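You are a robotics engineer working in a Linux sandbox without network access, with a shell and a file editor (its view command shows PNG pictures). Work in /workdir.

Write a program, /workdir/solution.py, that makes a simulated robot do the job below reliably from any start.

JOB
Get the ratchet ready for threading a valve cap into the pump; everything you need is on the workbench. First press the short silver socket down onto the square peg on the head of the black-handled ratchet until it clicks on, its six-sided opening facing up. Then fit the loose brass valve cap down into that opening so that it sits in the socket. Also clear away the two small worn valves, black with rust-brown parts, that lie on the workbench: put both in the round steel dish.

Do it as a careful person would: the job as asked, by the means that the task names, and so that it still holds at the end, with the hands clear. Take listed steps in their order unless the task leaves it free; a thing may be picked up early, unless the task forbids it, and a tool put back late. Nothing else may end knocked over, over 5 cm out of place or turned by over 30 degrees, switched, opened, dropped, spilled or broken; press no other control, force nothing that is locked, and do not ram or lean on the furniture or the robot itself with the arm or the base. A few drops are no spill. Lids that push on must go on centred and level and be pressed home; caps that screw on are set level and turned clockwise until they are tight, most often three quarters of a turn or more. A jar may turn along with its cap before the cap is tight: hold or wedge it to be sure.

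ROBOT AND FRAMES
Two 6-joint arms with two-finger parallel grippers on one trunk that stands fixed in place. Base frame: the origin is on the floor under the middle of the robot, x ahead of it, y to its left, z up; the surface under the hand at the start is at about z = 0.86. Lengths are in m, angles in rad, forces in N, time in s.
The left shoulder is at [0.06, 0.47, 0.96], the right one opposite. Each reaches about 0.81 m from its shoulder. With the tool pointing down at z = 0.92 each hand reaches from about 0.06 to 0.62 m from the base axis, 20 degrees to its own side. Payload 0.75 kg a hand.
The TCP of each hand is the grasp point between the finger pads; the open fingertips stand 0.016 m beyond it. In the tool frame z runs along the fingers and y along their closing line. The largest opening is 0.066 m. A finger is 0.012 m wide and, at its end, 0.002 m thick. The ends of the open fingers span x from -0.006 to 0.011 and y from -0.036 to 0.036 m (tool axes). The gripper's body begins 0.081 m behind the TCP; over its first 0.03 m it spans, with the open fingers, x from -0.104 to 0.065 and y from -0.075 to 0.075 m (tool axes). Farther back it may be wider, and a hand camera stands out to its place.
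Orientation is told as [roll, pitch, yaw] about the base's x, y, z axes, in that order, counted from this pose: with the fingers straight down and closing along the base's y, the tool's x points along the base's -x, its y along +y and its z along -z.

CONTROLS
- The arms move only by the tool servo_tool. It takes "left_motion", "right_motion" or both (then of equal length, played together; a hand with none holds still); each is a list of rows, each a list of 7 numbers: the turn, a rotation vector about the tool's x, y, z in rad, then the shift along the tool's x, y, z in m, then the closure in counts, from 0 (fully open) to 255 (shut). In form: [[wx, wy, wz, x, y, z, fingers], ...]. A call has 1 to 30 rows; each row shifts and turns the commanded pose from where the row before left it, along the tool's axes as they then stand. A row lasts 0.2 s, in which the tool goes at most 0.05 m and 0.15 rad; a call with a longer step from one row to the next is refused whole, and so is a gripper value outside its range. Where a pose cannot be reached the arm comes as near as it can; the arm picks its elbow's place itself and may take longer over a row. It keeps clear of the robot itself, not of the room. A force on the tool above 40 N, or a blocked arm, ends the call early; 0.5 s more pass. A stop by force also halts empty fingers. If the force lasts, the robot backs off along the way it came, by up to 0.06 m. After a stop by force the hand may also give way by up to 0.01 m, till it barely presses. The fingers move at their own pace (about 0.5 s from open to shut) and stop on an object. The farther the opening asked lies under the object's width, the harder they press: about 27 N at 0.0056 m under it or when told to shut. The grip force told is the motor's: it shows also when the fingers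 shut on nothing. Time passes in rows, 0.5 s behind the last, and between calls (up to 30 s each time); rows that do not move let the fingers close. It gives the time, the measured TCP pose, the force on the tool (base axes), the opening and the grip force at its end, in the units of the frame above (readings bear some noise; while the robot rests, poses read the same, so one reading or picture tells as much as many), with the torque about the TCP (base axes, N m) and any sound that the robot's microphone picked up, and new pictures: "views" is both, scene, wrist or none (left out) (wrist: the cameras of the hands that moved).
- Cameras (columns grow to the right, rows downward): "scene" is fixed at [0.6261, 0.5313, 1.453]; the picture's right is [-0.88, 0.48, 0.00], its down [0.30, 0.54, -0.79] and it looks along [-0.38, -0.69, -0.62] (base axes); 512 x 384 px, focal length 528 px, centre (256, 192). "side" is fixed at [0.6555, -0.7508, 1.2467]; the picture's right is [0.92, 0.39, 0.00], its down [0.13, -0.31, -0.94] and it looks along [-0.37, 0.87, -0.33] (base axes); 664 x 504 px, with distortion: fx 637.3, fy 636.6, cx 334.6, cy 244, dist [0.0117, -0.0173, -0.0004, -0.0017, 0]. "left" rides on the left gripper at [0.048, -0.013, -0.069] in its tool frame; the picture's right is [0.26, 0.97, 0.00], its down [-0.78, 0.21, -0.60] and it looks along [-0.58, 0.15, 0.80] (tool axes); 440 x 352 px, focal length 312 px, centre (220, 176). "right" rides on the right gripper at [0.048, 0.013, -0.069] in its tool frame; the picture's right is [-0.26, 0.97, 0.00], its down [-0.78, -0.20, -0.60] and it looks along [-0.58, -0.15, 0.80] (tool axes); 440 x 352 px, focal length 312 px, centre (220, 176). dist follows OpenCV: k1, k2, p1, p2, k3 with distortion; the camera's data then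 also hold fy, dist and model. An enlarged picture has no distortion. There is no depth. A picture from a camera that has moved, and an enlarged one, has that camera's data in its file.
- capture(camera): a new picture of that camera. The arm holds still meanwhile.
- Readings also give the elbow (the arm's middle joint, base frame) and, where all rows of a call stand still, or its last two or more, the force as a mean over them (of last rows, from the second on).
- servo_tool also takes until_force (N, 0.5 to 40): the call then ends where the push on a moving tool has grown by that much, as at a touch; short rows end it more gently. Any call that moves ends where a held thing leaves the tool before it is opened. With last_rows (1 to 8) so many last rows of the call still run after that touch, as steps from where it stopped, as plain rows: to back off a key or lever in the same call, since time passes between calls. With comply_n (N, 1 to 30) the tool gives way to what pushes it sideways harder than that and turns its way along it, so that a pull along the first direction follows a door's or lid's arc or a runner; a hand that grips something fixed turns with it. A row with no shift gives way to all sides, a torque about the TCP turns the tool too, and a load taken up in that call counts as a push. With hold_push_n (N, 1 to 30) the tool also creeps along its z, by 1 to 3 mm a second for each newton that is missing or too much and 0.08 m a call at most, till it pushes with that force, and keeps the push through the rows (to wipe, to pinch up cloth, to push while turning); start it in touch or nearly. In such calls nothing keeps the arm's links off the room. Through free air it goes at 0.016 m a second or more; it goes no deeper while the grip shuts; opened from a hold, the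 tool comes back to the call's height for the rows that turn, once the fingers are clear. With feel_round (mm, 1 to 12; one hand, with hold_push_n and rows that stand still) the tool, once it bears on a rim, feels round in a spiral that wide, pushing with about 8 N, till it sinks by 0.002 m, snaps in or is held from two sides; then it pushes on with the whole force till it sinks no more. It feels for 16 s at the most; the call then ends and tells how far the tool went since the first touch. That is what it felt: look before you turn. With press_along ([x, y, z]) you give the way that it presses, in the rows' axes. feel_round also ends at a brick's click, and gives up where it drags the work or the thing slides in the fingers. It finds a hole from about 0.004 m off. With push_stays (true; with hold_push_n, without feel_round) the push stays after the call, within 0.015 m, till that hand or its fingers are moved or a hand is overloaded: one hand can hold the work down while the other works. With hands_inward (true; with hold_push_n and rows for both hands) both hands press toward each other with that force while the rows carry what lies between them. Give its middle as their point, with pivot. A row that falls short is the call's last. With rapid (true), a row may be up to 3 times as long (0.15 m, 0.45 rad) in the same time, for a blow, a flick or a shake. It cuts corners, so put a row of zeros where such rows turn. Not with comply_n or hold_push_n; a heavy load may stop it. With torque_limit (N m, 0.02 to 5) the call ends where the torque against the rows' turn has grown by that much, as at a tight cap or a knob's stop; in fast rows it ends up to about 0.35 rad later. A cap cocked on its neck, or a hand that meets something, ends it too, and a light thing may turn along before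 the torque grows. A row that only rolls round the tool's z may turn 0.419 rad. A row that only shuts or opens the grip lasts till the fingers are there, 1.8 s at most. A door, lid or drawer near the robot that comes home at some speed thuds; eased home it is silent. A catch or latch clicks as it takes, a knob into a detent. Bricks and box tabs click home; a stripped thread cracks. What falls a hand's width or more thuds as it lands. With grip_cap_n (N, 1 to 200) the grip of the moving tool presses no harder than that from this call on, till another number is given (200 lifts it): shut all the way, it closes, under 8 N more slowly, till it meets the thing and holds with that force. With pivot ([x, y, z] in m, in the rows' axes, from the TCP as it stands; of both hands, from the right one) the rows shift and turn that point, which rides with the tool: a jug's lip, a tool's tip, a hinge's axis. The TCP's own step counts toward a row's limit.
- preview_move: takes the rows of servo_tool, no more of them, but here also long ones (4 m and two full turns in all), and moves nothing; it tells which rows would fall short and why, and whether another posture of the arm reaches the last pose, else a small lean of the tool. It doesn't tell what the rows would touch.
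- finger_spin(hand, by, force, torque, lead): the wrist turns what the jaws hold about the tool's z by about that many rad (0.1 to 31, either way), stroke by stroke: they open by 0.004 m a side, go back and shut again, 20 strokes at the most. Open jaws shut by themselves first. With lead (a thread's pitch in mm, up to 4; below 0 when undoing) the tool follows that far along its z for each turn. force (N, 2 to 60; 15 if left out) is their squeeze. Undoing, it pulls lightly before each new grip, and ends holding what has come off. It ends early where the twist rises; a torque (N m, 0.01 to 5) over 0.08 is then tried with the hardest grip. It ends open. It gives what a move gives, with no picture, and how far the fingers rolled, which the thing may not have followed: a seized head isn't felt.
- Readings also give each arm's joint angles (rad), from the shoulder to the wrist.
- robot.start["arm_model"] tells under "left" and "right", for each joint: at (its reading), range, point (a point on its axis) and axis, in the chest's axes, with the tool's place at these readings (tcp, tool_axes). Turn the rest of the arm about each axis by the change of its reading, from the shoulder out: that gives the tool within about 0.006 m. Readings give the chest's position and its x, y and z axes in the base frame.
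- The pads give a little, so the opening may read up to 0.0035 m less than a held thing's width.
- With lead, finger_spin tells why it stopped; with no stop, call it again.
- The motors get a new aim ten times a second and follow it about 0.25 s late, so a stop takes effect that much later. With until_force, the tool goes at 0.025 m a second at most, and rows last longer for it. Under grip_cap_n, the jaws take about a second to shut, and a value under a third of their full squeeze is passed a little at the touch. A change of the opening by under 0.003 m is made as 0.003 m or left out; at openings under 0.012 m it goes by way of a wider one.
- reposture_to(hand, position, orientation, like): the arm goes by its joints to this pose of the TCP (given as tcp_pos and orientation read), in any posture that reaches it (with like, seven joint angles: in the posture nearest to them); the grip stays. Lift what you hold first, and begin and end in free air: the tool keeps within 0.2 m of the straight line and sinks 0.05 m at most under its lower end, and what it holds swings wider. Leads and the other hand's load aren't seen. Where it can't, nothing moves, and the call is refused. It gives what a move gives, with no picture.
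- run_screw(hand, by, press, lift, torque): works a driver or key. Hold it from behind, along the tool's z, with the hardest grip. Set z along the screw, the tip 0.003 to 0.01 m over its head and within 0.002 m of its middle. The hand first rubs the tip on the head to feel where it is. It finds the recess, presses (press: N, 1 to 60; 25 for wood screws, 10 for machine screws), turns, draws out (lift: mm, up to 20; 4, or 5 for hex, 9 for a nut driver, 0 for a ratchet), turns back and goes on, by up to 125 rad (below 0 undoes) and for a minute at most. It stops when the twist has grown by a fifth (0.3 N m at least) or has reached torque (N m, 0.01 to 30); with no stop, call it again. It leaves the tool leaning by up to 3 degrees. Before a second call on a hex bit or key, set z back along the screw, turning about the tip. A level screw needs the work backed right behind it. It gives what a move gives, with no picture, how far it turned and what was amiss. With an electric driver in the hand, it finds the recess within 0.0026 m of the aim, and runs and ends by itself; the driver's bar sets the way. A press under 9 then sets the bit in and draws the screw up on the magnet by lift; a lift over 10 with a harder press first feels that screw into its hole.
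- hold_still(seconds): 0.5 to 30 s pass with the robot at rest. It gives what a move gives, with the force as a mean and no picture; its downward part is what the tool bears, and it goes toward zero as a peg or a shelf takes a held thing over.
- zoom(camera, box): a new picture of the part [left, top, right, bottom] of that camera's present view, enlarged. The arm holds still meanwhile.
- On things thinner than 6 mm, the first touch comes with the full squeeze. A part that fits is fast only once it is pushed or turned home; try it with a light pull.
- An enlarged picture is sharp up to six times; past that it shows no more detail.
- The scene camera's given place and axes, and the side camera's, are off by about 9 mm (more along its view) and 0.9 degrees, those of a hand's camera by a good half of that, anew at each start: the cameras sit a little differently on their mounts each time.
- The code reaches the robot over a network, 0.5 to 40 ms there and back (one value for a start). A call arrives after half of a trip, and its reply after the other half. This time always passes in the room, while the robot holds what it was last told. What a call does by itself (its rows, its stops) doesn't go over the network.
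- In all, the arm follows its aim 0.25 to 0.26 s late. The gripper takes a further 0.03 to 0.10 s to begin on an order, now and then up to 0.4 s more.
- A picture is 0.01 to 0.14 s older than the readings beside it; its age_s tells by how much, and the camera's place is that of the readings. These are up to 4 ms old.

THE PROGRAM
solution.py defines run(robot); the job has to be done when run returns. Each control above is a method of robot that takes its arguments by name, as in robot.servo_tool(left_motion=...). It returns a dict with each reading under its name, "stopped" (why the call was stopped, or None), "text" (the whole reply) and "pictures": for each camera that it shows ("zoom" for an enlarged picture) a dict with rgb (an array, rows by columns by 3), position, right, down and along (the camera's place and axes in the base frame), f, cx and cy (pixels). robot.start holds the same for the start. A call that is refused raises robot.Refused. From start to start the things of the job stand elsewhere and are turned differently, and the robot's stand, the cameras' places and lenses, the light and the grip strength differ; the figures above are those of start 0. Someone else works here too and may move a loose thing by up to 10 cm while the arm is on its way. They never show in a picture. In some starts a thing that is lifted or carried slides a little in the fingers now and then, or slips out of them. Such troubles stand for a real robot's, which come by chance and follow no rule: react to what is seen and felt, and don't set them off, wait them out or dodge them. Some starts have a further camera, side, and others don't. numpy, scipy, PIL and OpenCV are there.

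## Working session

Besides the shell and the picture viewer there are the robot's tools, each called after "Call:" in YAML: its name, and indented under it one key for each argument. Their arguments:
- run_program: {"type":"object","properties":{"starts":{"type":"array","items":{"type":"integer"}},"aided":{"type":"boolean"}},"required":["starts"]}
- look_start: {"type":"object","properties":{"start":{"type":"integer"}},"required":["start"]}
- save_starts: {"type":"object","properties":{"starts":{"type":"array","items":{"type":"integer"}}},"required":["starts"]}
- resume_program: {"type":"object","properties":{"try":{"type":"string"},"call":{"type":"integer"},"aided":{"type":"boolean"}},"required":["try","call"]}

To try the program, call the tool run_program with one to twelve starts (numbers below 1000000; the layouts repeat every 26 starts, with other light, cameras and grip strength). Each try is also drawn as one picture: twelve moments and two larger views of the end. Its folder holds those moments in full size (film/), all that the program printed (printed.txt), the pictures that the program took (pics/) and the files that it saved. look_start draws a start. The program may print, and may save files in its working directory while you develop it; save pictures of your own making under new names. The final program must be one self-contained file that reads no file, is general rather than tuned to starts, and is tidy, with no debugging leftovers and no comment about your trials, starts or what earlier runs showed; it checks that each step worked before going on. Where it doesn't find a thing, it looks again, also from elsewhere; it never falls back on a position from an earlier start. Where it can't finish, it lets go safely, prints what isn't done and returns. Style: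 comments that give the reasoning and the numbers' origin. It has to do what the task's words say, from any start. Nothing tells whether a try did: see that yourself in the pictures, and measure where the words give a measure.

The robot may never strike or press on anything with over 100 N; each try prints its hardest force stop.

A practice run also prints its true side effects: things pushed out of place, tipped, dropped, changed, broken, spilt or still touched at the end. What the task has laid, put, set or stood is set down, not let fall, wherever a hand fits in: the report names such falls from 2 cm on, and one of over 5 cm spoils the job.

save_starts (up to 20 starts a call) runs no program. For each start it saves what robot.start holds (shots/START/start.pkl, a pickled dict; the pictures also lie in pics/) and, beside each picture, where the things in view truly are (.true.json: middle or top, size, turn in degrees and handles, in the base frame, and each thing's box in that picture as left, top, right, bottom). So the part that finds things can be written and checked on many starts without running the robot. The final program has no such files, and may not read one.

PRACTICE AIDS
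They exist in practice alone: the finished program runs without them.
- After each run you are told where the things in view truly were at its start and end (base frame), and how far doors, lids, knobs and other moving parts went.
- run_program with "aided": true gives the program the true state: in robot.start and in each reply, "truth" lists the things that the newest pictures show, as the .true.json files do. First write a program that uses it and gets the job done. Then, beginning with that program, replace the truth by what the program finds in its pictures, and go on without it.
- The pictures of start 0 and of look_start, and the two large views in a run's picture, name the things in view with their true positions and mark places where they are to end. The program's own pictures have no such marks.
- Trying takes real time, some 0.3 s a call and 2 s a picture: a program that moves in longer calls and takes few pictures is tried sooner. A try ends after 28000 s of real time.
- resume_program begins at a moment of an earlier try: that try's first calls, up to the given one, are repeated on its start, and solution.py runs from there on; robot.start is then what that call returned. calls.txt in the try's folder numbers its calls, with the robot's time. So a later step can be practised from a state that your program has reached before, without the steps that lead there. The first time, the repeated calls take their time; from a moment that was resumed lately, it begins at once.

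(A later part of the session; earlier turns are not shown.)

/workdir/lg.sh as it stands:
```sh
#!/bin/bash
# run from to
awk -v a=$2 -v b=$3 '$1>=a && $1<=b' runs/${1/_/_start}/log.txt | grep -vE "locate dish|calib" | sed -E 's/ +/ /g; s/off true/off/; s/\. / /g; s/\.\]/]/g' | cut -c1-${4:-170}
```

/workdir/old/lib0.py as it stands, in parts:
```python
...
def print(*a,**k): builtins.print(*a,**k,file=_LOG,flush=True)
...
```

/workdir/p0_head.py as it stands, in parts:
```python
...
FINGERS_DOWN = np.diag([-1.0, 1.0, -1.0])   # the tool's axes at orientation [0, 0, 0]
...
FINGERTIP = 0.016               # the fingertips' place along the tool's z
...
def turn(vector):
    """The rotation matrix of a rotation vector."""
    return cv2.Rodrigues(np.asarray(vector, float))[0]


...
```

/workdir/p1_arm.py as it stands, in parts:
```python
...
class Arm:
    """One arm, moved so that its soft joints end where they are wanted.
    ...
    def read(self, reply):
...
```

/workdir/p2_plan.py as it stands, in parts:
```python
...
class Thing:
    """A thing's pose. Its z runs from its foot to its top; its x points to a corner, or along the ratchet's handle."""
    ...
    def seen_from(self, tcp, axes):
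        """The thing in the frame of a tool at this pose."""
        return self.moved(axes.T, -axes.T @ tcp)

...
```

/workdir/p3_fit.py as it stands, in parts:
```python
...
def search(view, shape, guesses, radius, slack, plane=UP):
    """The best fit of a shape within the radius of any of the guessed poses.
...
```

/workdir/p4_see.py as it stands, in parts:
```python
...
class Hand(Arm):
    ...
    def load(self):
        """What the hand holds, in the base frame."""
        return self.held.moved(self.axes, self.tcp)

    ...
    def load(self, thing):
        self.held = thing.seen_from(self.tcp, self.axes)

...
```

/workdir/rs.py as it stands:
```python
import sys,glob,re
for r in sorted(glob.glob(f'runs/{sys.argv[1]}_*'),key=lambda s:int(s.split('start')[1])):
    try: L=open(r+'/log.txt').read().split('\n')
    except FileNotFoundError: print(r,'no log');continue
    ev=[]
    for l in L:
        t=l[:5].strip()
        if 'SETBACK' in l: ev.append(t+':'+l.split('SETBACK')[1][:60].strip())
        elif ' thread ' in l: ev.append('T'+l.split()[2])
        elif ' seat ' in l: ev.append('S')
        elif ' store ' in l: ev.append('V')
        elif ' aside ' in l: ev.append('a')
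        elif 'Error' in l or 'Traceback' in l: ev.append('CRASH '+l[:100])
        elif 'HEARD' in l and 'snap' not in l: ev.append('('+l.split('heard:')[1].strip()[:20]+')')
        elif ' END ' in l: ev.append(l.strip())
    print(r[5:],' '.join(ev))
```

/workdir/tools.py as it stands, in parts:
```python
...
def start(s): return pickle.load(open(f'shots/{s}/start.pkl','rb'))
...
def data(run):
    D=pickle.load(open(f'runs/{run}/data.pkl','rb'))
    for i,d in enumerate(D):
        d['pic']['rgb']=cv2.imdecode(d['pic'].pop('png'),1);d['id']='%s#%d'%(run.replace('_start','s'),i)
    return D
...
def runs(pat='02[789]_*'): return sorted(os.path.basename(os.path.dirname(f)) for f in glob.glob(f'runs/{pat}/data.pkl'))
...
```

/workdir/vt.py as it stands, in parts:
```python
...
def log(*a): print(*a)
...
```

Call:
run_program:
  starts: [6,16,13,19]
  aided: true

```text
start 6: the program ran to its end; ended at 294 s after 290 calls; force stops 0; side effects: none; picture: runs/040_start6/film.png
truly, at the start (base frame, m): ratchet wrench drive middle [0.31, -0.008, 0.887], turned to -0.0 degrees (shut 0.0, open 360.0); brass valve cap middle [0.462, 0.072, 0.873], turned -1.0 degrees; wrench socket middle [0.372, 0.15, 0.876], turned -34.0 degrees; worn valve middle [0.297, -0.097, 0.869], turned 167.0 degrees; steel parts dish middle [0.326, -0.227, 0.881], turned 146.0 degrees; worn valve middle [0.46, 0.137, 0.869], turned -102.0 degrees; ratchet wrench reversing dial middle [0.31, -0.008, 0.863], turned to -0.0 degrees (shut 0.0, open 40.0); ratchet wrench middle [0.31, 0.103, 0.874], turned -90.0 degrees; wheel middle [0.543, -0.134, 0.962], turned to -0.0 degrees (shut 0.0, open 360.0); off button middle [0.566, -0.162, 1.194], slid to -0.0 (shut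 0.0, open 0.004); on button middle [0.566, -0.162, 1.214], slid to -0.0 (shut 0.0, open 0.004); coupler sleeve middle [0.568, 0.168, 1.209], slid to -0.0 (shut 0.0, open 0.005); relief valve middle [0.63, 0.011, 1.144], turned 0.0 degrees; brass blanking plug middle [0.635, 0.033, 1.208], turned 0.0 degrees; pressure knob middle [0.639, 0.168, 1.279], turned to 0.0 degrees (shut 0.0, open 330.0); warning tag middle [0.639, -0.306, 1.099], turned to -0.0 degrees (shut 0.0, open 80.0)
truly, at the end (base frame, m): ratchet wrench drive middle [0.312, -0.009, 0.887], turned to 5.4 degrees (shut 0.0, open 360.0); brass valve cap middle [0.313, -0.011, 0.91], turned -23.0 degrees; wrench socket middle [0.312, -0.009, 0.898], turned -77.0 degrees; worn valve middle [0.342, -0.208, 0.883], turned 163.0 degrees; steel parts dish middle [0.326, -0.227, 0.881], turned 146.0 degrees; worn valve middle [0.316, -0.251, 0.883], turned -139.0 degrees; ratchet wrench middle [0.311, 0.102, 0.874], turned -90.0 degrees; off button middle [0.566, -0.162, 1.194], slid to -0.0 (shut 0.0, open 0.004); coupler sleeve middle [0.568, 0.168, 1.209], slid to -0.0 (shut 0.0, open 0.005); on button middle [0.566, -0.162, 1.214], slid to -0.0 (shut 0.0, open 0.004); flat screwdriver middle [0.502, 0.417, 0.87], turned 1.0 degrees; wheel middle [0.543, -0.134, 0.962], turned to -0.0 degrees (shut 0.0, open 360.0); torque setting grip middle [0.399, 0.509, 0.874], turned to 0.0 degrees (shut 0.0, open 300.0); warning tag middle [0.639, -0.306, 1.099], turned to -0.0 degrees (shut 0.0, open 80.0); ratchet wrench reversing dial middle [0.312, -0.009, 0.863], turned to 0.0 degrees (shut 0.0, open 40.0); long-nose pliers middle [0.403, 0.587, 0.866], turned 8.0 degrees
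truly, parts that move: ratchet wrench drive turns from 0 (shut) to 360 (open) degrees: -0 at the start, -0 to 5.4 on the way, 5.4 at the end; ratchet wrench reversing dial turns from 0 (shut) to 40 (open) degrees: -0 at the start, -0 to -0 on the way, 0 at the end; wheel turns from 0 (shut) to 360 (open) degrees: -0 at the start, -0 to -0 on the way, -0 at the end; off button slides from 0 (shut) to 4 (open) mm: -0 at the start, -0 to -0 on the way, -0 at the end; on button slides from 0 (shut) to 4 (open) mm: -0 at the start, -0 to -0 on the way, -0 at the end; coupler sleeve slides from 0 (shut) to 5 (open) mm: -0 at the start, -0 to -0 on the way, -0 at the end; pressure knob turns from 0 (shut) to 330 (open) degrees: 0 at the start, 0 to 0 on the way, 0 at the end; warning tag turns from 0 (shut) to 80 (open) degrees: -0 at the start, -0 to -0 on the way, -0 at the end
Done: the socket has clicked on, the cap sits in it, and both valves are in the dish.

start 16: the program ran to its end; ended at 377 s after 352 calls; force stops 0; side effects: none; picture: runs/040_start16/film.png
truly, at the start (base frame, m): ratchet wrench drive middle [0.31, -0.008, 0.887], turned to -0.0 degrees (shut 0.0, open 360.0); brass valve cap middle [0.399, 0.227, 0.873], turned 101.0 degrees; wrench socket middle [0.442, 0.043, 0.876], turned 62.0 degrees; worn valve middle [0.304, -0.082, 0.869], turned 170.0 degrees; steel parts dish middle [0.426, -0.219, 0.881], turned -5.0 degrees; worn valve middle [0.362, 0.006, 0.869], turned 140.0 degrees; ratchet wrench middle [0.31, 0.103, 0.874], turned -90.0 degrees; ratchet wrench reversing dial middle [0.31, -0.008, 0.863], turned to -0.0 degrees (shut 0.0, open 40.0); wheel middle [0.543, -0.134, 0.962], turned to -0.0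 degrees (shut 0.0, open 360.0); off button middle [0.566, -0.162, 1.194], slid to -0.0 (shut 0.0, open 0.004); coupler sleeve middle [0.568, 0.168, 1.209], slid to -0.0 (shut 0.0, open 0.005); on button middle [0.566, -0.162, 1.214], slid to -0.0 (shut 0.0, open 0.004); brass blanking plug middle [0.635, 0.033, 1.208], turned 0.0 degrees; pressure knob middle [0.639, 0.168, 1.279], turned to 0.0 degrees (shut 0.0, open 330.0); flat screwdriver middle [0.502, 0.418, 0.87], turned 1.0 degrees
truly, at the end (base frame, m): ratchet wrench drive middle [0.308, -0.011, 0.887], turned to -0.1 degrees (shut 0.0, open 360.0); brass valve cap middle [0.308, -0.012, 0.91], turned -86.0 degrees; wrench socket middle [0.308, -0.011, 0.898], turned 93.0 degrees; worn valve middle [0.415, -0.24, 0.883], turned 174.0 degrees; steel parts dish middle [0.426, -0.219, 0.881], turned -5.0 degrees; worn valve middle [0.443, -0.196, 0.883], turned 56.0 degrees; ratchet wrench middle [0.309, 0.1, 0.874], turned -91.0 degrees; off button middle [0.566, -0.162, 1.194], slid to -0.0 (shut 0.0, open 0.004); coupler sleeve middle [0.568, 0.168, 1.209], slid to -0.0 (shut 0.0, open 0.005); on button middle [0.566, -0.162, 1.214], slid to -0.0 (shut 0.0, open 0.004); flat screwdriver middle [0.502, 0.418, 0.87], turned 1.0 degrees; wheel middle [0.543, -0.134, 0.962], turned to -0.0 degrees (shut 0.0, open 360.0); torque setting grip middle [0.398, 0.509, 0.874], turned to 0.0 degrees (shut 0.0, open 300.0); ratchet wrench reversing dial middle [0.308, -0.011, 0.863], turned to 0.3 degrees (shut 0.0, open 40.0); long-nose pliers middle [0.403, 0.587, 0.866], turned 8.0 degrees; pressure knob middle [0.639, 0.168, 1.279], turned to 0.0 degrees (shut 0.0, open 330.0)
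truly, parts that move: ratchet wrench drive turns from 0 (shut) to 360 (open) degrees: -0 at the start, -0.1 to 0.2 on the way, -0.1 at the end; ratchet wrench reversing dial turns from 0 (shut) to 40 (open) degrees: -0 at the start, -0 to 0.3 on the way, 0.3 at the end; wheel turns from 0 (shut) to 360 (open) degrees: -0 at the start, -0 to -0 on the way, -0 at the end; off button slides from 0 (shut) to 4 (open) mm: -0 at the start, -0 to -0 on the way, -0 at the end; coupler sleeve slides from 0 (shut) to 5 (open) mm: -0 at the start, -0 to -0 on the way, -0 at the end; on button slides from 0 (shut) to 4 (open) mm: -0 at the start, -0 to -0 on the way, -0 at the end; pressure knob turns from 0 (shut) to 330 (open) degrees: 0 at the start, 0 to 0 on the way, 0 at the end; torque setting grip turns from 0 (shut) to 300 (open) degrees: 0 at the start, 0 to 0 on the way, 0 at the end
Looking again: the cap is not where it was.
Done: the socket has clicked on, the cap sits in it, and both valves are in the dish.

start 13: the program ran to its end; ended at 424 s after 406 calls; force stops 0; side effects: none; picture: runs/040_start13/film.png
truly, at the start (base frame, m): ratchet wrench drive middle [0.36, -0.008, 0.887], turned to -0.0 degrees (shut 0.0, open 360.0); brass valve cap middle [0.527, 0.161, 0.873], turned -147.0 degrees; wrench socket middle [0.431, 0.244, 0.876], turned 149.0 degrees; worn valve middle [0.363, -0.077, 0.869], turned 117.0 degrees; steel parts dish middle [0.371, -0.21, 0.881], turned 102.0 degrees; worn valve middle [0.457, 0.126, 0.869], turned 106.0 degrees; ratchet wrench reversing dial middle [0.36, -0.008, 0.863], turned to -0.0 degrees (shut 0.0, open 40.0); ratchet wrench middle [0.36, 0.103, 0.874], turned -90.0 degrees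; wheel middle [0.593, -0.134, 0.962], turned to -0.0 degrees (shut 0.0, open 360.0); off button middle [0.616, -0.162, 1.194], slid to -0.0 (shut 0.0, open 0.004); on button middle [0.616, -0.162, 1.214], slid to -0.0 (shut 0.0, open 0.004); coupler sleeve middle [0.618, 0.168, 1.209], slid to -0.0 (shut 0.0, open 0.005); relief valve middle [0.68, 0.011, 1.144], turned 0.0 degrees; brass blanking plug middle [0.685, 0.033, 1.208], turned 0.0 degrees
truly, at the end (base frame, m): ratchet wrench drive middle [0.362, -0.007, 0.887], turned to 0.5 degrees (shut 0.0, open 360.0); brass valve cap middle [0.362, -0.007, 0.909], turned 99.0 degrees; wrench socket middle [0.362, -0.007, 0.898], turned 98.0 degrees; worn valve middle [0.383, -0.188, 0.883], turned 117.0 degrees; steel parts dish middle [0.371, -0.21, 0.881], turned 102.0 degrees; worn valve middle [0.36, -0.231, 0.883], turned 86.0 degrees; ratchet wrench middle [0.361, 0.104, 0.874], turned -90.0 degrees; flat screwdriver middle [0.552, 0.417, 0.87], turned 1.0 degrees; off button middle [0.616, -0.162, 1.194], slid to -0.0 (shut 0.0, open 0.004); on button middle [0.616, -0.162, 1.214], slid to -0.0 (shut 0.0, open 0.004); coupler sleeve middle [0.618, 0.168, 1.209], slid to -0.0 (shut 0.0, open 0.005); torque setting grip middle [0.449, 0.509, 0.874], turned to 0.0 degrees (shut 0.0, open 300.0); wheel middle [0.593, -0.134, 0.962], turned to -0.0 degrees (shut 0.0, open 360.0); ratchet wrench reversing dial middle [0.362, -0.007, 0.863], turned to 0.2 degrees (shut 0.0, open 40.0); warning tag middle [0.689, -0.306, 1.099], turned to -0.0 degrees (shut 0.0, open 80.0)
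truly, parts that move: ratchet wrench drive turns from 0 (shut) to 360 (open) degrees: -0 at the start, -0.1 to 0.5 on the way, 0.5 at the end; ratchet wrench reversing dial turns from 0 (shut) to 40 (open) degrees: -0 at the start, -0 to 1 on the way, 0.2 at the end; wheel turns from 0 (shut) to 360 (open) degrees: -0 at the start, -0 to -0 on the way, -0 at the end; off button slides from 0 (shut) to 4 (open) mm: -0 at the start, -0 to -0 on the way, -0 at the end; on button slides from 0 (shut) to 4 (open) mm: -0 at the start, -0 to -0 on the way, -0 at the end; coupler sleeve slides from 0 (shut) to 5 (open) mm: -0 at the start, -0 to -0 on the way, -0 at the end; warning tag turns from 0 (shut) to 80 (open) degrees: -0 at the start, -0 to -0 on the way, -0 at the end; pressure knob turns from 0 (shut) to 330 (open) degrees: 0 at the start, 0 to 0 on the way, 0 at the end
Looking again: the socket has turned too far in the fingers.
Done: the socket has clicked on, the cap sits in it, and both valves are in the dish.

start 19: the program ran to its end; ended at 463 s after 443 calls; force stops 0; side effects: none; picture: runs/040_start19/film.png
truly, at the start (base frame, m): ratchet wrench drive middle [0.31, -0.008, 0.887], turned to -0.0 degrees (shut 0.0, open 360.0); brass valve cap middle [0.429, 0.041, 0.873], turned -12.0 degrees; wrench socket middle [0.466, 0.21, 0.876], turned -14.0 degrees; worn valve middle [0.473, -0.13, 0.869], turned 72.0 degrees; steel parts dish middle [0.345, -0.262, 0.881], turned -8.0 degrees; worn valve middle [0.384, -0.062, 0.869], turned 30.0 degrees; ratchet wrench middle [0.31, 0.103, 0.874], turned -90.0 degrees; ratchet wrench reversing dial middle [0.31, -0.008, 0.863], turned to -0.0 degrees (shut 0.0, open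 40.0); coupler sleeve middle [0.568, 0.168, 1.209], slid to -0.0 (shut 0.0, open 0.005); wheel middle [0.543, -0.134, 0.962], turned to -0.0 degrees (shut 0.0, open 360.0); off button middle [0.566, -0.162, 1.194], slid to -0.0 (shut 0.0, open 0.004); on button middle [0.566, -0.162, 1.214], slid to -0.0 (shut 0.0, open 0.004); flat screwdriver middle [0.502, 0.418, 0.87], turned 1.0 degrees; relief valve middle [0.63, 0.011, 1.144], turned 0.0 degrees; brass blanking plug middle [0.635, 0.033, 1.208], turned 0.0 degrees; pressure knob middle [0.639, 0.168, 1.279], turned to 0.0 degrees (shut 0.0, open 330.0)
truly, at the end (base frame, m): ratchet wrench drive middle [0.312, -0.023, 0.887], turned to 0.0 degrees (shut 0.0, open 360.0); brass valve cap middle [0.313, -0.024, 0.91], turned 30.0 degrees; wrench socket middle [0.312, -0.023, 0.898], turned -90.0 degrees; worn valve middle [0.335, -0.281, 0.883], turned 99.0 degrees; steel parts dish middle [0.345, -0.262, 0.881], turned -8.0 degrees; worn valve middle [0.361, -0.236, 0.883], turned 30.0 degrees; ratchet wrench middle [0.322, 0.087, 0.874], turned -95.0 degrees; off button middle [0.566, -0.162, 1.194], slid to -0.0 (shut 0.0, open 0.004); coupler sleeve middle [0.568, 0.168, 1.209], slid to -0.0 (shut 0.0, open 0.005); on button middle [0.566, -0.162, 1.214], slid to -0.0 (shut 0.0, open 0.004); flat screwdriver middle [0.502, 0.418, 0.87], turned 1.0 degrees; wheel middle [0.543, -0.134, 0.962], turned to -0.0 degrees (shut 0.0, open 360.0); torque setting grip middle [0.398, 0.509, 0.874], turned to 0.0 degrees (shut 0.0, open 300.0); ratchet wrench reversing dial middle [0.312, -0.023, 0.863], turned to 0.6 degrees (shut 0.0, open 40.0); long-nose pliers middle [0.403, 0.587, 0.866], turned 8.0 degrees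; pressure knob middle [0.639, 0.168, 1.279], turned to 0.0 degrees (shut 0.0, open 330.0)
truly, parts that move: ratchet wrench drive turns from 0 (shut) to 360 (open) degrees: -0 at the start, -0.2 to -0 on the way, 0 at the end; ratchet wrench reversing dial turns from 0 (shut) to 40 (open) degrees: -0 at the start, -0 to 3 on the way, 0.6 at the end; coupler sleeve slides from 0 (shut) to 5 (open) mm: -0 at the start, -0 to -0 on the way, -0 at the end; wheel turns from 0 (shut) to 360 (open) degrees: -0 at the start, -0 to -0 on the way, -0 at the end; off button slides from 0 (shut) to 4 (open) mm: -0 at the start, -0 to -0 on the way, -0 at the end; on button slides from 0 (shut) to 4 (open) mm: -0 at the start, -0 to -0 on the way, -0 at the end; pressure knob turns from 0 (shut) to 330 (open) degrees: 0 at the start, 0 to 0 on the way, 0 at the end; torque setting grip turns from 0 (shut) to 300 (open) degrees: 0 at the start, 0 to 0 on the way, 0 at the end
Looking again: the socket has turned too far in the fingers.
Done: the socket has clicked on, the cap sits in it, and both valves are in the dish.
```

```bash
cd /workdir; python3 rs.py 040; for r in runs/040*; do grep -E "hover|touch|slid|righted|  down|votes" $r/log.txt | sed -E 's/ +/ /g; s/\. / /g' | cut -c1-210; done
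```

```text
040_start6 T0 S V a V 294 END cpu 22
040_start13 T0 119:the socket has turned too far in the fingers a T0 S V a V 424 END cpu 37
040_start16 T0 134:the cap is not where it was a S V V 377 END cpu 27
040_start19 T0 106:the socket has turned too far in the fingers a a T0 S V a V 463 END cpu 44
 56 votes [-2.1 -3.5 -3.8 -3.8 -2.8 -1.6]
 95 hover -5.7 1.3 4.4 | true -8 2 5 tilt 20 yaw -30 ERR peg (5.9 -4.5 2.5) (3.7 -1.5 1.3) (2.3 0.6 -2.6) (3.0 -0.4 -0.7) (1.7 -1.5 -1.1) final (2.1 -0.6 -1.0)
 98 touch -6.1 0.5 -2.0 | true -8 2 -2 tilt 20 yaw -30
 101 slid 5.4 0.3 0.6 | true -2 -1 0 tilt 20 yaw -30
 107 righted 5.5 1.0 -3.5 | true -0 -2 1 tilt 3 yaw -30
 171 votes [ 0 0 7.3 1.3 -1.6 0 ]
 204 hover -5.8 -0.6 4.8 | true -7 -1 5 tilt 21 yaw 4 ERR peg (1.1 -0.3 -1.7) (0.9 -0.2 -1.4) (1.0 0.2 -0.5) (0.9 0.0 -1.0) (0.7 -0.0 -1.1) final (0.9 -0.1 -0.7)
 208 touch -5.6 0.4 -1.9 | true -7 0 -2 tilt 21 yaw 4
 211 slid 4.5 1.3 -1.8 | true 0 -0 -2 tilt 20 yaw 3
 217 righted 5.9 -0.6 -7.7 | true -0 -0 -6 tilt 0 yaw 1
 278 hover -0.9 0.2 5.1 | true -1 0 6 tilt 1 yaw 0 ERR socket (2.8 0.2 4.7) (1.1 1.0 1.6) (-0.9 0.2 -2.2) (0.1 0.6 -0.3) (0.7 -0.9 0.2) final (0.0 0.1 -0.4)
 284 down 1.0 -1.9 -15.8 | true 0 0 -16 tilt 1 yaw 1
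 56 votes [-2.8 -6.2 -4.2 -3.8 -3.6 -1.1]
 92 hover -4.2 1.6 6.0 | true -6 1 6 tilt 20 yaw -2 ERR peg (5.5 3.0 2.9) (3.6 0.8 1.1) (-0.6 -0.3 -3.7) (1.5 0.3 -1.3) (0.2 -1.2 -1.8) final (1.4 0.7 -0.5)
 96 touch -6.4 -0.5 -1.0 | true -7 -0 -1 tilt 20 yaw -2
 99 slid 5.0 -1.4 -0.3 | true 0 -1 0 tilt 20 yaw -2
 105 righted 5.0 2.7 -7.4 | true -1 -0 -2 tilt 1 yaw -0
 259 hover -0.4 0.2 5.3 | true -0 1 5 tilt 1 yaw 0 ERR socket (6.6 -0.0 7.1) (2.2 1.4 5.0) (-2.8 -0.5 -2.4) (-0.3 0.4 1.3) (-0.6 -1.4 -0.3) final (-0.4 -0.8 0.8)
 266 down 2.0 0.8 -14.7 | true 2 2 -16 tilt 2 yaw 1
 45 votes [-1.2 -3.6 -0.5 11.8 1.4 0 ]
 80 hover -5.3 -0.3 4.1 | true -7 0 5 tilt 19 yaw -0 ERR peg (1.2 -1.7 -3.8) (1.0 -0.4 -2.0) (2.7 -0.7 -1.6) (1.8 -0.6 -1.8) (2.2 -0.9 -2.3) final (1.3 -0.8 -1.4)
 84 touch -5.7 -0.4 -1.2 | true -7 0 -1 tilt 19 yaw -0
 87 slid 2.8 0.6 -2.3 | true 1 1 -2 tilt 19 yaw -2
 93 righted 3.9 0.4 -5.7 | true -0 -0 -4 tilt 1 yaw -3
 166 votes [ 0 8.8 1.1 -1.4 0 0 ]
 209 votes [ 0 -1.8 -0.6 8.4 0 0 ]
 245 hover -5.1 -0.9 5.4 | true -6 -0 6 tilt 20 yaw -1 ERR peg (1.2 -1.4 -2.5) (1.4 -0.8 -1.7) (2.1 0.4 -0.8) (1.7 -0.2 -1.3) (1.7 0.0 -1.5) final (0.8 -0.7 -1.0)
 249 touch -5.7 -0.4 -1.5 | true -6 -1 -1 tilt 20 yaw -2
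 252 slid 2.8 0.9 -2.3 | true -0 0 -2 tilt 19 yaw -1
 258 righted 3.6 0.9 -8.9 | true 1 -1 -6 tilt 1 yaw -0
 314 hover 1.1 1.0 5.2 | true 2 1 5 tilt 1 yaw 0 ERR socket (-2.0 -0.1 0.4) (-1.5 0.1 0.8) (0.3 0.3 0.9) (-0.6 0.2 0.8) (-0.5 0.2 0.6) final (-0.7 -0.0 0.7)
 321 down 0.4 0.0 -15.5 | true 1 -0 -16 tilt 1 yaw 0
 45 votes [-1.6 -3.5 0.3 4.6 1.6 0 ]
 86 hover -6.4 1.5 3.3 | true -8 2 3 tilt 20 yaw -2 ERR peg (6.4 0.0 2.1) (4.3 -0.4 0.3) (0.5 -0.3 -2.0) (2.4 -0.3 -0.9) (2.0 -0.4 -0.6) final (1.5 -0.1 -0.2)
 90 touch -6.6 0.4 -1.7 | true -9 1 -2 tilt 20 yaw -2
 93 slid 4.0 0.1 -1.7 | true 1 1 -2 tilt 18 yaw -2
 98 righted 2.5 -1.7 -6.6 | true -0 1 -8 tilt 3 yaw 2
 147 hover -2.1 -0.3 5.3 | true -2 0 5 tilt 0 yaw -1 ERR socket (2.2 2.9 1.9) (0.8 1.5 1.3) (-1.9 -1.3 0.7) (-0.6 0.1 1.0) (-0.1 -0.3 0.5) final (-0.1 -0.4 0.8)
 154 down 3.4 -0.0 -15.3 | true 2 -0 -15 tilt 1 yaw -4
```

```bash
cd /workdir && ./lg.sh 040_16 118 175 150 | grep -E "cap|SETB"; echo; ./lg.sh 040_19 87 200 150 | grep -vE "vantage|move"; grep -E " 1(2[6-9]|3[0-5])\.[0-9] s" runs/040_start16/calls.txt
```

```text
 128 notice cap(392,232,0 t0 y0 s0.83) cap(411,220,0 t0 y0 s0.79)
 128 #39 identify cap(400,227,-2 t5 y33 s0.67) d [ 7.5 -5.1 -1.5] | off [ 0 -0 -2] tilt 0
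 128 #40 locate cap(400,227,-2 t6 y35 s0.69) d [ 0.3 0.1 -0.2] | off [ 0 -1 -2] tilt 0
 128 fetch cap(400,227,-2 t6 y35 s0.69) direct [left yaw -25 lean 15 cost 0.2] detour [left yaw -25 lean 15 cost 5.0]
 134 #41 locate cap(373,210,-8 t6 y34 s0.00) d [-27.6 -17.8 -6.7] | off [-21 58 -6] tilt 78
 134 SETBACK the cap is not where it was
 172 notice cap(390,150,0 t0 y0 s0.92)
 172 #53 identify cap(400,160,7 t83 y-26 s0.63) d [9.7 9.4 7.2] | off [ 4 -3 -1] tilt 78
 172 #54 locate cap(399,160,8 t83 y-26 s0.63) d [-0.8 0.7 1.2] | off [ 3 -3 -0] tilt 78
 172 fetch cap(399,160,8 t83 y-26 s0.63) direct None detour [right yaw 74 lean 38 cost 11.3]

 87 slid 2.8 0.6 -2.3 | true 1 1 -2 tilt 19 yaw -2
 93 #31 load socket(311,-12,28 t2 y-27 s0.69) d [-0.4 0.2 0.2] | off [-1 -3 -0] tilt 1
 93 righted 3.9 0.4 -5.7 | true -0 -0 -4 tilt 1 yaw -3
 93 #32 under peg(310,-11,0 t1 y8 s0.01) d [-0.5 1.1 -0.7] | off [-1 -2 0] tilt None
 94 press [313.1 -9.7 915.9] [-6.4 9.4 6.9] False
 95 press [313 -9.7 915.8] [-7.4 11.3 8.2] False
 95 press [312.7 -9.7 915.2] [-5.7 6.3 13.9] False
 96 press [312.3 -9.9 913.7] [-6.9 11.6 13.9] False
 97 press [311.8 -9.2 904.9] [ 3.4 -6.4 10.9] False
 98 press [312 -8.6 902.1] [ 4.1 -7.3 17.1] False
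 99 press [311.3 -7.6 898.3] [-0.9 0.1 16.2] False
 100 press [311.4 -7.6 898.2] [ 6.4 -13.3 25 ] False
 101 press [311.4 -7.6 898.2] [ 3.7 -6.7 26.2] False
 106 #33 load? socket(314,-1,30 t12 y-26 s0.31) d [ 6.2 6.1 -10.3] | off [ 3 2 -25] tilt 6
 106 #34 load? socket(314,-1,30 t12 y-26 s0.36) d [ 6.2 5.9 -10.4] | off [ 3 2 -25] tilt 6
 106 #35 load? socket(316,4,25 t24 y-24 s0.33) d [ 8.2 11 -15.2] | off [ 3 4 -33] tilt 7
 106 #36 load? socket(313,1,19 t25 y-25 s0.38) d [ 4.9 8.5 -20.5] | off [ 1 1 -38] tilt 7
 106 #36 load socket(313,1,19 t25 y-25 s0.38) d [ 4.9 8.5 -20.5] | off [ 1 1 -38] tilt 7
 106 SETBACK the socket has turned too far in the fingers
 110 aside [left yaw -60 lean 38 cost 1.0] socket(311,-100,1 t3 y11 s0.38)
 117 #37 load? socket(317,-109,22 t11 y12 s0.21) d [ 5.9 -10.7 4.2] | off [ 13 -19 -28] tilt 38
 117 #38 load? socket(329,-126,78 t99 y38 s0.28) d [ 17.5 -27.6 60 ] | off [ 19 -25 9] tilt 38
 117 #39 load? socket(327,-121,78 t99 y42 s0.36) d [ 15.6 -23.1 60.4] | off [ 17 -22 11] tilt 38
 117 #40 load? socket(326,-121,78 t99 y42 s0.37) d [ 15.4 -22.9 60.4] | off [ 17 -22 11] tilt 38
 117 #40 load socket(326,-121,78 t99 y42 s0.37) d [ 15.4 -22.9 60.4] | off [ 17 -22 11] tilt 38
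 158 survey ratchet(316,-18,0 t0 y84 s0.32) dish(357,-268,3 t2 y-0 s0.86) valve(392,-55,0 t0 y0 s1.00) valve(480,-121,0 t0 y0 s1.00) valve(398,-62,0 t
 158 inspect [315.7 -18.3 875 ] [right yaw 60 lean 17 cost 0.0]
 163 #47 locate peg(314,-16,4 t1 y-3 s0.70) d [-1.9 2 3.9] | off [4 5 4] tilt None
 163 #48 locate peg(313,-17,5 t1 y-3 s0.70) d [-0.3 -0.5 0.8] | off [3 5 5] tilt None
 163 inspect [299.2 -70.6 860 ] [right yaw 60 lean 17 cost 0.0]
 166 notice cap(380,-65,0 t0 y0 s0.28) socket(298,-80,0 t0 y0 s1.00)
 166 #50 identify socket(307,-86,8 t63 y130 s0.68) d [ 8.6 -6.1 8.4] | off [5 8 1] tilt 64
 166 #51 locate socket(307,-86,9 t63 y98 s0.70) d [-0.2 -0.5 0.7] | off [4 8 1] tilt 64
 166 votes [ 0 8.8 1.1 -1.4 0 0 ]
 166 fetch socket(307,-86,9 t63 y98 s0.70) direct None detour [left yaw -59 lean 22 cost 7.7]
 177 #52 locate socket(304,-97,7 t60 y107 s0.54) d [ -3.2 -10.7 -2.2] | off [ 1 -3 -0] tilt 64
 177 #53 locate socket(304,-97,8 t62 y121 s0.63) d [ 0.6 -0.3 0.8] | off [ 1 -4 0] tilt 64
 179 #54 locate socket(304,-97,9 t64 y125 s0.71) d [0.2 0.1 1 ] | off [ 2 -3 1] tilt 64
 179 #55 locate socket(304,-97,9 t64 y125 s0.71) d [ 0.1 -0 0.1] | off [ 2 -3 1] tilt 64
 183 #56 locate socket(304,-97,9 t64 y125 s0.71) d [-0.2 0.2 -0.3] | off [ 1 -3 1] tilt 64
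 184 opening 0.0281
 187 #57 load socket(303,-96,20 t64 y130 s0.62) d [-0.2 -0.4 -0 ] | off [ 1 -3 -0] tilt 64
 187 aside [left yaw -60 lean -39 cost 5.9] socket(410,219,1 t5 y121 s0.62)
 195 #58 load socket(409,216,19 t7 y121 s0.71) d [-0 -0.1 -0.4] | off [ 1 -3 -2] tilt 8
115 127.3 s servo_tool
116 128.3 s hold_still
117 128.3 s capture
118 128.4 s zoom
119 129.4 s zoom
120 130.5 s servo_tool
121 132.0 s servo_tool
122 132.9 s servo_tool
123 133.9 s hold_still
124 133.9 s zoom
125 135.0 s servo_tool
```

```bash
cd /workdir && cat > t_press.py <<'EOF'
exec(open('vt.py').read())
import re
for r in runs('03[1238]_*')+runs('04*'):
    L=open(f'runs/{r}/log.txt').read().split('\n');D=pickle.load(open(f'runs/{r}/data.pkl','rb'))
    cur=[];last=None;op=None
    for l in L+['']:
        m=re.search(r'#(\d+) load ',l)
        if ' opening' in l: op=l.split()[-1]
        if ' press ' in l:
            v=[float(x) for x in re.findall(r'-?\d+\.?\d*',l)];cur.append(v[1:7]+['True' in l])
        elif cur and 'HEARD' not in l:
            f=[f for f in D[last]['fits'] if f[0]=='load'][-1];d=D[last];t=Thing('socket',f[2],f[3]).seen_from(d['tcp'],d['axes'])
            tip=(np.array([0,0,FINGERTIP])-t.foot)@t.axis;off=np.cross(np.array([0,0,FINGERTIP])-t.foot,t.axis)[1]
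            C=np.array(cur);print(r,'tip %.1f off %.1f'%(tip*1e3,off*1e3),'op',op,'drop',(C[0,2]-C[:,2]).round(),'F',C[:,5].round(),bool(C[-1,6]));cur=[]
        if m: last=int(m[1])
EOF
python3 t_press.py | sed -E 's/\. / /g; s/\.\]/]/g; s/ +/ /g; s/_start/_/'
```

```text
031_0 tip 14.1 off -2.5 op 0.0317 drop [0 0 3 4] F [ 0 7 9 13] True
031_1 tip 12.1 off -0.6 op 0.0284 drop [ 0 0 0 0 2 3 7 10] F [-1 8 10 13 18 17 22 23] True
031_3 tip 13.7 off -1.7 op 0.0278 drop [0 0 0 0 0] F [ 5 5 12 20 19] True
031_4 tip 14.7 off -0.2 op 0.0278 drop [0 0 0 0 0 2] F [ 2 8 10 17 21 21] True
031_5 tip 14.3 off -1.8 op 0.0308 drop [0 0 1 1 4] F [ 2 7 8 14 14] True
031_8 tip 12.3 off 0.4 op 0.028 drop [0 0 0 0 2] F [ 1 10 14 13 19] True
032_11 tip 14.9 off -3.0 op 0.0316 drop [0 0 0 0 1] F [ 0 4 11 14 22] True
032_12 tip 13.7 off -2.0 op 0.0281 drop [0 0 0 1 1 2] F [ 4 7 10 18 17 19] True
032_13 tip 12.8 off -0.7 op 0.0317 drop [0 0 0 1 2] F [-2 4 14 15 15] True
032_15 tip 14.6 off -0.7 op 0.0276 drop [0 0 0 0 1] F [ 4 16 19 16 23] True
032_16 tip 14.0 off 0.2 op 0.028 drop [ 0 0 0 0 0 4 24 24 24] F [ 3 8 14 16 22 20 17 20 21] False
032_17 tip 13.8 off -2.9 op 0.0317 drop [0 0 0 0 2] F [ 4 7 15 19 16] True
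032_7 tip 13.5 off -3.5 op 0.0282 drop [0 0 0 2] F [ 3 9 10 19] True
032_9 tip 13.7 off -2.0 op 0.031 drop [0 0 1] F [ 6 7 18] True
033_10 tip 17.7 off -3.1 op 0.0279 drop [0 0 0 0 0 1] F [ 4 9 6 16 18 29] True
033_12 tip 13.2 off -0.7 op 0.0308 drop [ 0 0 0 1 10 11 14 18 24] F [ 5 16 15 15 17 19 21 19 25] True
033_13 tip 14.8 off 1.1 op 0.0279 drop [0 0 0 0 0 2] F [ 0 6 18 19 19 20] True
033_16 tip 11.8 off -3.3 op 0.028 drop [ 0 0 0 0 5 21 21 21] F [11 14 21 22 20 21 27 29] False
033_16 tip 10.3 off 0.5 op 0.028 drop [ 0 0 2 2 18 18 19 21 22] F [ 9 16 19 22 17 19 22 25 29] False
033_16 tip -10.2 off 3.6 op 0.028 drop [0 3 6 6 6 6 6 6 6] F [ 7 5 6 17 19 24 24 32 26] False
033_16 tip 10.1 off 3.9 op 0.0283 drop [0 2 2 3 3 6] F [ 1 2 7 18 18 20] True
033_6 tip 13.0 off -1.3 op 0.0316 drop [0 0 0 1] F [ 9 8 12 19] True
038_16 tip 11.0 off -1.4 op 0.0283 drop [0 1 1 2 2 4 5 8] F [-0 4 15 18 18 14 22 23] True
038_9 tip 13.1 off -1.7 op 0.0304 drop [0 0 0 1 2] F [-0 7 12 14 22] True
040_13 tip 12.5 off -1.5 op 0.0317 drop [ 0 0 0 0 1 3 5 22 22] F [ 6 15 16 20 22 25 28 25 26] False
040_13 tip 13.1 off -1.4 op 0.0317 drop [0 0 0 0 0 2] F [ 2 5 9 11 19 21] True
040_16 tip 9.8 off 0.3 op 0.0283 drop [0 4 4 4 5 6 8] F [ 6 6 14 13 13 17 23] True
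040_19 tip 12.7 off -1.1 op 0.0307 drop [ 0 0 1 2 11 14 18 18 18] F [ 7 8 14 14 11 17 16 25 26] False
040_19 tip 14.8 off -1.6 op 0.0318 drop [0 0 0 1 2] F [ 2 6 14 19 15] True
040_6 tip 15.7 off -0.6 op 0.0315 drop [0 0 1 2] F [ 1 8 13 12] True
```

```bash
cd /workdir && cat > x_cap.py <<'EOF'

def log(*a): pass
def run(robot):
    import pickle
    a=Arm(robot,'left') if 'arm_model' in robot.start else None
    print(list(robot.start.keys()))
    r=robot.start;out=[]
    roll,pitch,yaw=r['left_orientation'];R=turn([0,0,yaw])@turn([0,pitch,0])@turn([roll,0,0])@FINGERS_DOWN
    tcp=np.array(r['left_tcp_pos']);goal=np.array([0.392,0.231,0.925]);print(tcp)
    for k in range(6):
        r=robot.servo_tool(left_motion=[[0,0,0,*(R.T@(goal-tcp)/6).tolist(),77]],views='wrist')
        print(np.round(r['left_tcp_pos'],3),[(t['centre'],t.get('tilt')) for t in r['truth'] if t['name']=='brass valve cap'])
EOF
cat p0_head.py p1_arm.py x_cap.py > solution.py
```

```text
(no output)
```

Call:
resume_program:
  try: "040_start16"
  call: 120
  aided: true

```text
start 16: the program ran to its end; ended at 135 s after 6 calls; force stops 0; side effects: valve cap tipped; picture: runs/041_start16/film.png
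truly, at the start (base frame, m): ratchet wrench drive middle [0.31, -0.008, 0.887], turned to -0.0 degrees (shut 0.0, open 360.0); brass valve cap middle [0.399, 0.227, 0.873], turned 101.0 degrees; wrench socket middle [0.442, 0.043, 0.876], turned 62.0 degrees; worn valve middle [0.304, -0.082, 0.869], turned 170.0 degrees; steel parts dish middle [0.426, -0.219, 0.881], turned -5.0 degrees; worn valve middle [0.362, 0.006, 0.869], turned 140.0 degrees; ratchet wrench middle [0.31, 0.103, 0.874], turned -90.0 degrees; ratchet wrench reversing dial middle [0.31, -0.008, 0.863], turned to -0.0 degrees (shut 0.0, open 40.0); wheel middle [0.543, -0.134, 0.962], turned to -0.0 degrees (shut 0.0, open 360.0); off button middle [0.566, -0.162, 1.194], slid to -0.0 (shut 0.0, open 0.004); coupler sleeve middle [0.568, 0.168, 1.209], slid to -0.0 (shut 0.0, open 0.005); on button middle [0.566, -0.162, 1.214], slid to -0.0 (shut 0.0, open 0.004); brass blanking plug middle [0.635, 0.033, 1.208], turned 0.0 degrees; pressure knob middle [0.639, 0.168, 1.279], turned to 0.0 degrees (shut 0.0, open 330.0); flat screwdriver middle [0.502, 0.418, 0.87], turned 1.0 degrees
truly, at the end (base frame, m): ratchet wrench drive middle [0.308, -0.011, 0.887], turned to 0.2 degrees (shut 0.0, open 360.0); brass valve cap middle [0.393, 0.151, 0.87], turned 151.0 degrees; wrench socket middle [0.308, -0.011, 0.898], turned 94.0 degrees; worn valve middle [0.304, -0.082, 0.869], turned 170.0 degrees; steel parts dish middle [0.426, -0.219, 0.881], turned -5.0 degrees; worn valve middle [0.362, 0.006, 0.869], turned 140.0 degrees; ratchet wrench middle [0.308, 0.1, 0.874], turned -91.0 degrees; flat screwdriver middle [0.502, 0.418, 0.87], turned 1.0 degrees; ratchet wrench reversing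 dial middle [0.308, -0.011, 0.863], turned to 0.2 degrees (shut 0.0, open 40.0); torque setting grip middle [0.398, 0.509, 0.874], turned to 0.0 degrees (shut 0.0, open 300.0); torque wrench middle [0.575, 0.5, 0.874], turned -3.0 degrees; off button middle [0.566, -0.162, 1.194], slid to -0.0 (shut 0.0, open 0.004); on button middle [0.566, -0.162, 1.214], slid to -0.0 (shut 0.0, open 0.004); coupler sleeve middle [0.568, 0.168, 1.209], slid to -0.0 (shut 0.0, open 0.005); long-nose pliers middle [0.403, 0.587, 0.866], turned 8.0 degrees; wheel middle [0.543, -0.134, 0.962], turned to -0.0 degrees (shut 0.0, open 360.0)
truly, parts that move: ratchet wrench drive turns from 0 (shut) to 360 (open) degrees: -0 at the start, -0.1 to 0.2 on the way, 0.2 at the end; ratchet wrench reversing dial turns from 0 (shut) to 40 (open) degrees: -0 at the start, -0 to 0.2 on the way, 0.2 at the end; wheel turns from 0 (shut) to 360 (open) degrees: -0 at the start, -0 to -0 on the way, -0 at the end; off button slides from 0 (shut) to 4 (open) mm: -0 at the start, -0 to -0 on the way, -0 at the end; coupler sleeve slides from 0 (shut) to 5 (open) mm: -0 at the start, -0 to -0 on the way, -0 at the end; on button slides from 0 (shut) to 4 (open) mm: -0 at the start, -0 to -0 on the way, -0 at the end; pressure knob turns from 0 (shut) to 330 (open) degrees: 0 at the start, 0 to 0 on the way, 0 at the end; torque setting grip turns from 0 (shut) to 300 (open) degrees: 0 at the start, 0 to 0 on the way, 0 at the end
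['stopped', 'text', 'clock', 'left_tcp_pos', 'left_orientation', 'left_contact_force', 'left_mean force', 'left_ft_torque', 'left_opening', 'left_grip_force', 'left_joint angles', 'left_elbow', 'right_tcp_pos', 'right_orientation', 'right_contact_force', 'right_mean force', 'right_ft_torque', 'right_opening', 'right_grip_force', 'right_joint angles', 'right_elbow', "left joints allow a turn about the tool's z of", 'chest position', 'chest axes', 'truth', 'pictures', 'arm_model']
[0.3383 0.2921 0.9557]
[0.345 0.286 0.947] [([0.399, 0.227, 0.873], 0)]
[0.352 0.275 0.944] [([0.399, 0.227, 0.873], 0)]
[0.362 0.264 0.937] [([0.399, 0.227, 0.873], 0)]
[0.371 0.254 0.932] [([0.399, 0.227, 0.873], 0)]
[0.38  0.244 0.928] [([0.393, 0.151, 0.87], 78)]
[0.39  0.232 0.922] [([0.393, 0.151, 0.87], 78)]
```

```bash
cd /workdir && ls && wc -l p*.py d2_dev.py && cat dev.sh
```

```text
__pycache__
a.txt
b.txt
c.txt
d0_log.py
d1_aided.py
d2_dev.py
dev.sh
e1.py
ed.py
lay.py
lg.sh
log.txt
m.png
m2.png
m_cap.png
m_cap_h.png
m_hand0.png
m_scene0.png
m_scene1.png
m_socket.png
m_socket_h.png
m_valve.png
mk.sh
mounts.pkl
old
p0_head.py
p1_arm.py
p2_plan.py
p3_fit.py
p4_see.py
p5_bench.py
p6_job.py
pegv.pkl
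pics
rs.py
runs
sh.py
shots
sockfits.pkl
sockv.pkl
solution.py
sp.py
start0
sv.py
t_a.py
t_cov.py
t_d.py
t_dish.py
t_dish2.py
t_dish3.py
t_e.py
t_eng.py
t_exp.py
t_f0.py
t_f1.py
t_h.py
t_head.py
t_head2.py
t_id.py
t_lie.py
t_lie2.py
t_line.py
t_line2.py
t_line3.py
t_load.py
t_load2.py
t_noise.py
t_p.py
t_p2.py
t_pg.py
t_plan.py
t_press.py
t_prof.py
t_r.py
t_rest.py
t_rim.py
t_s.py
t_sv.py
t_sv2.py
t_tone.py
t_tone2.py
t_tone3.py
t_tune.py
t_v.py
t_v2.py
t_v3.py
t_v4.py
tools.py
vt.py
x_cap.py
x_slack.py
   63 p0_head.py
  220 p1_arm.py
  218 p2_plan.py
  226 p3_fit.py
  426 p4_see.py
  171 p5_bench.py
  372 p6_job.py
   54 d2_dev.py
 1750 total
#!/bin/bash
cat p0_head.py p1_arm.py p2_plan.py p3_fit.py p4_see.py p5_bench.py p6_job.py d2_dev.py > solution.py
python3 -m pyflakes solution.py 2>/dev/null || python3 -m py_compile solution.py
```

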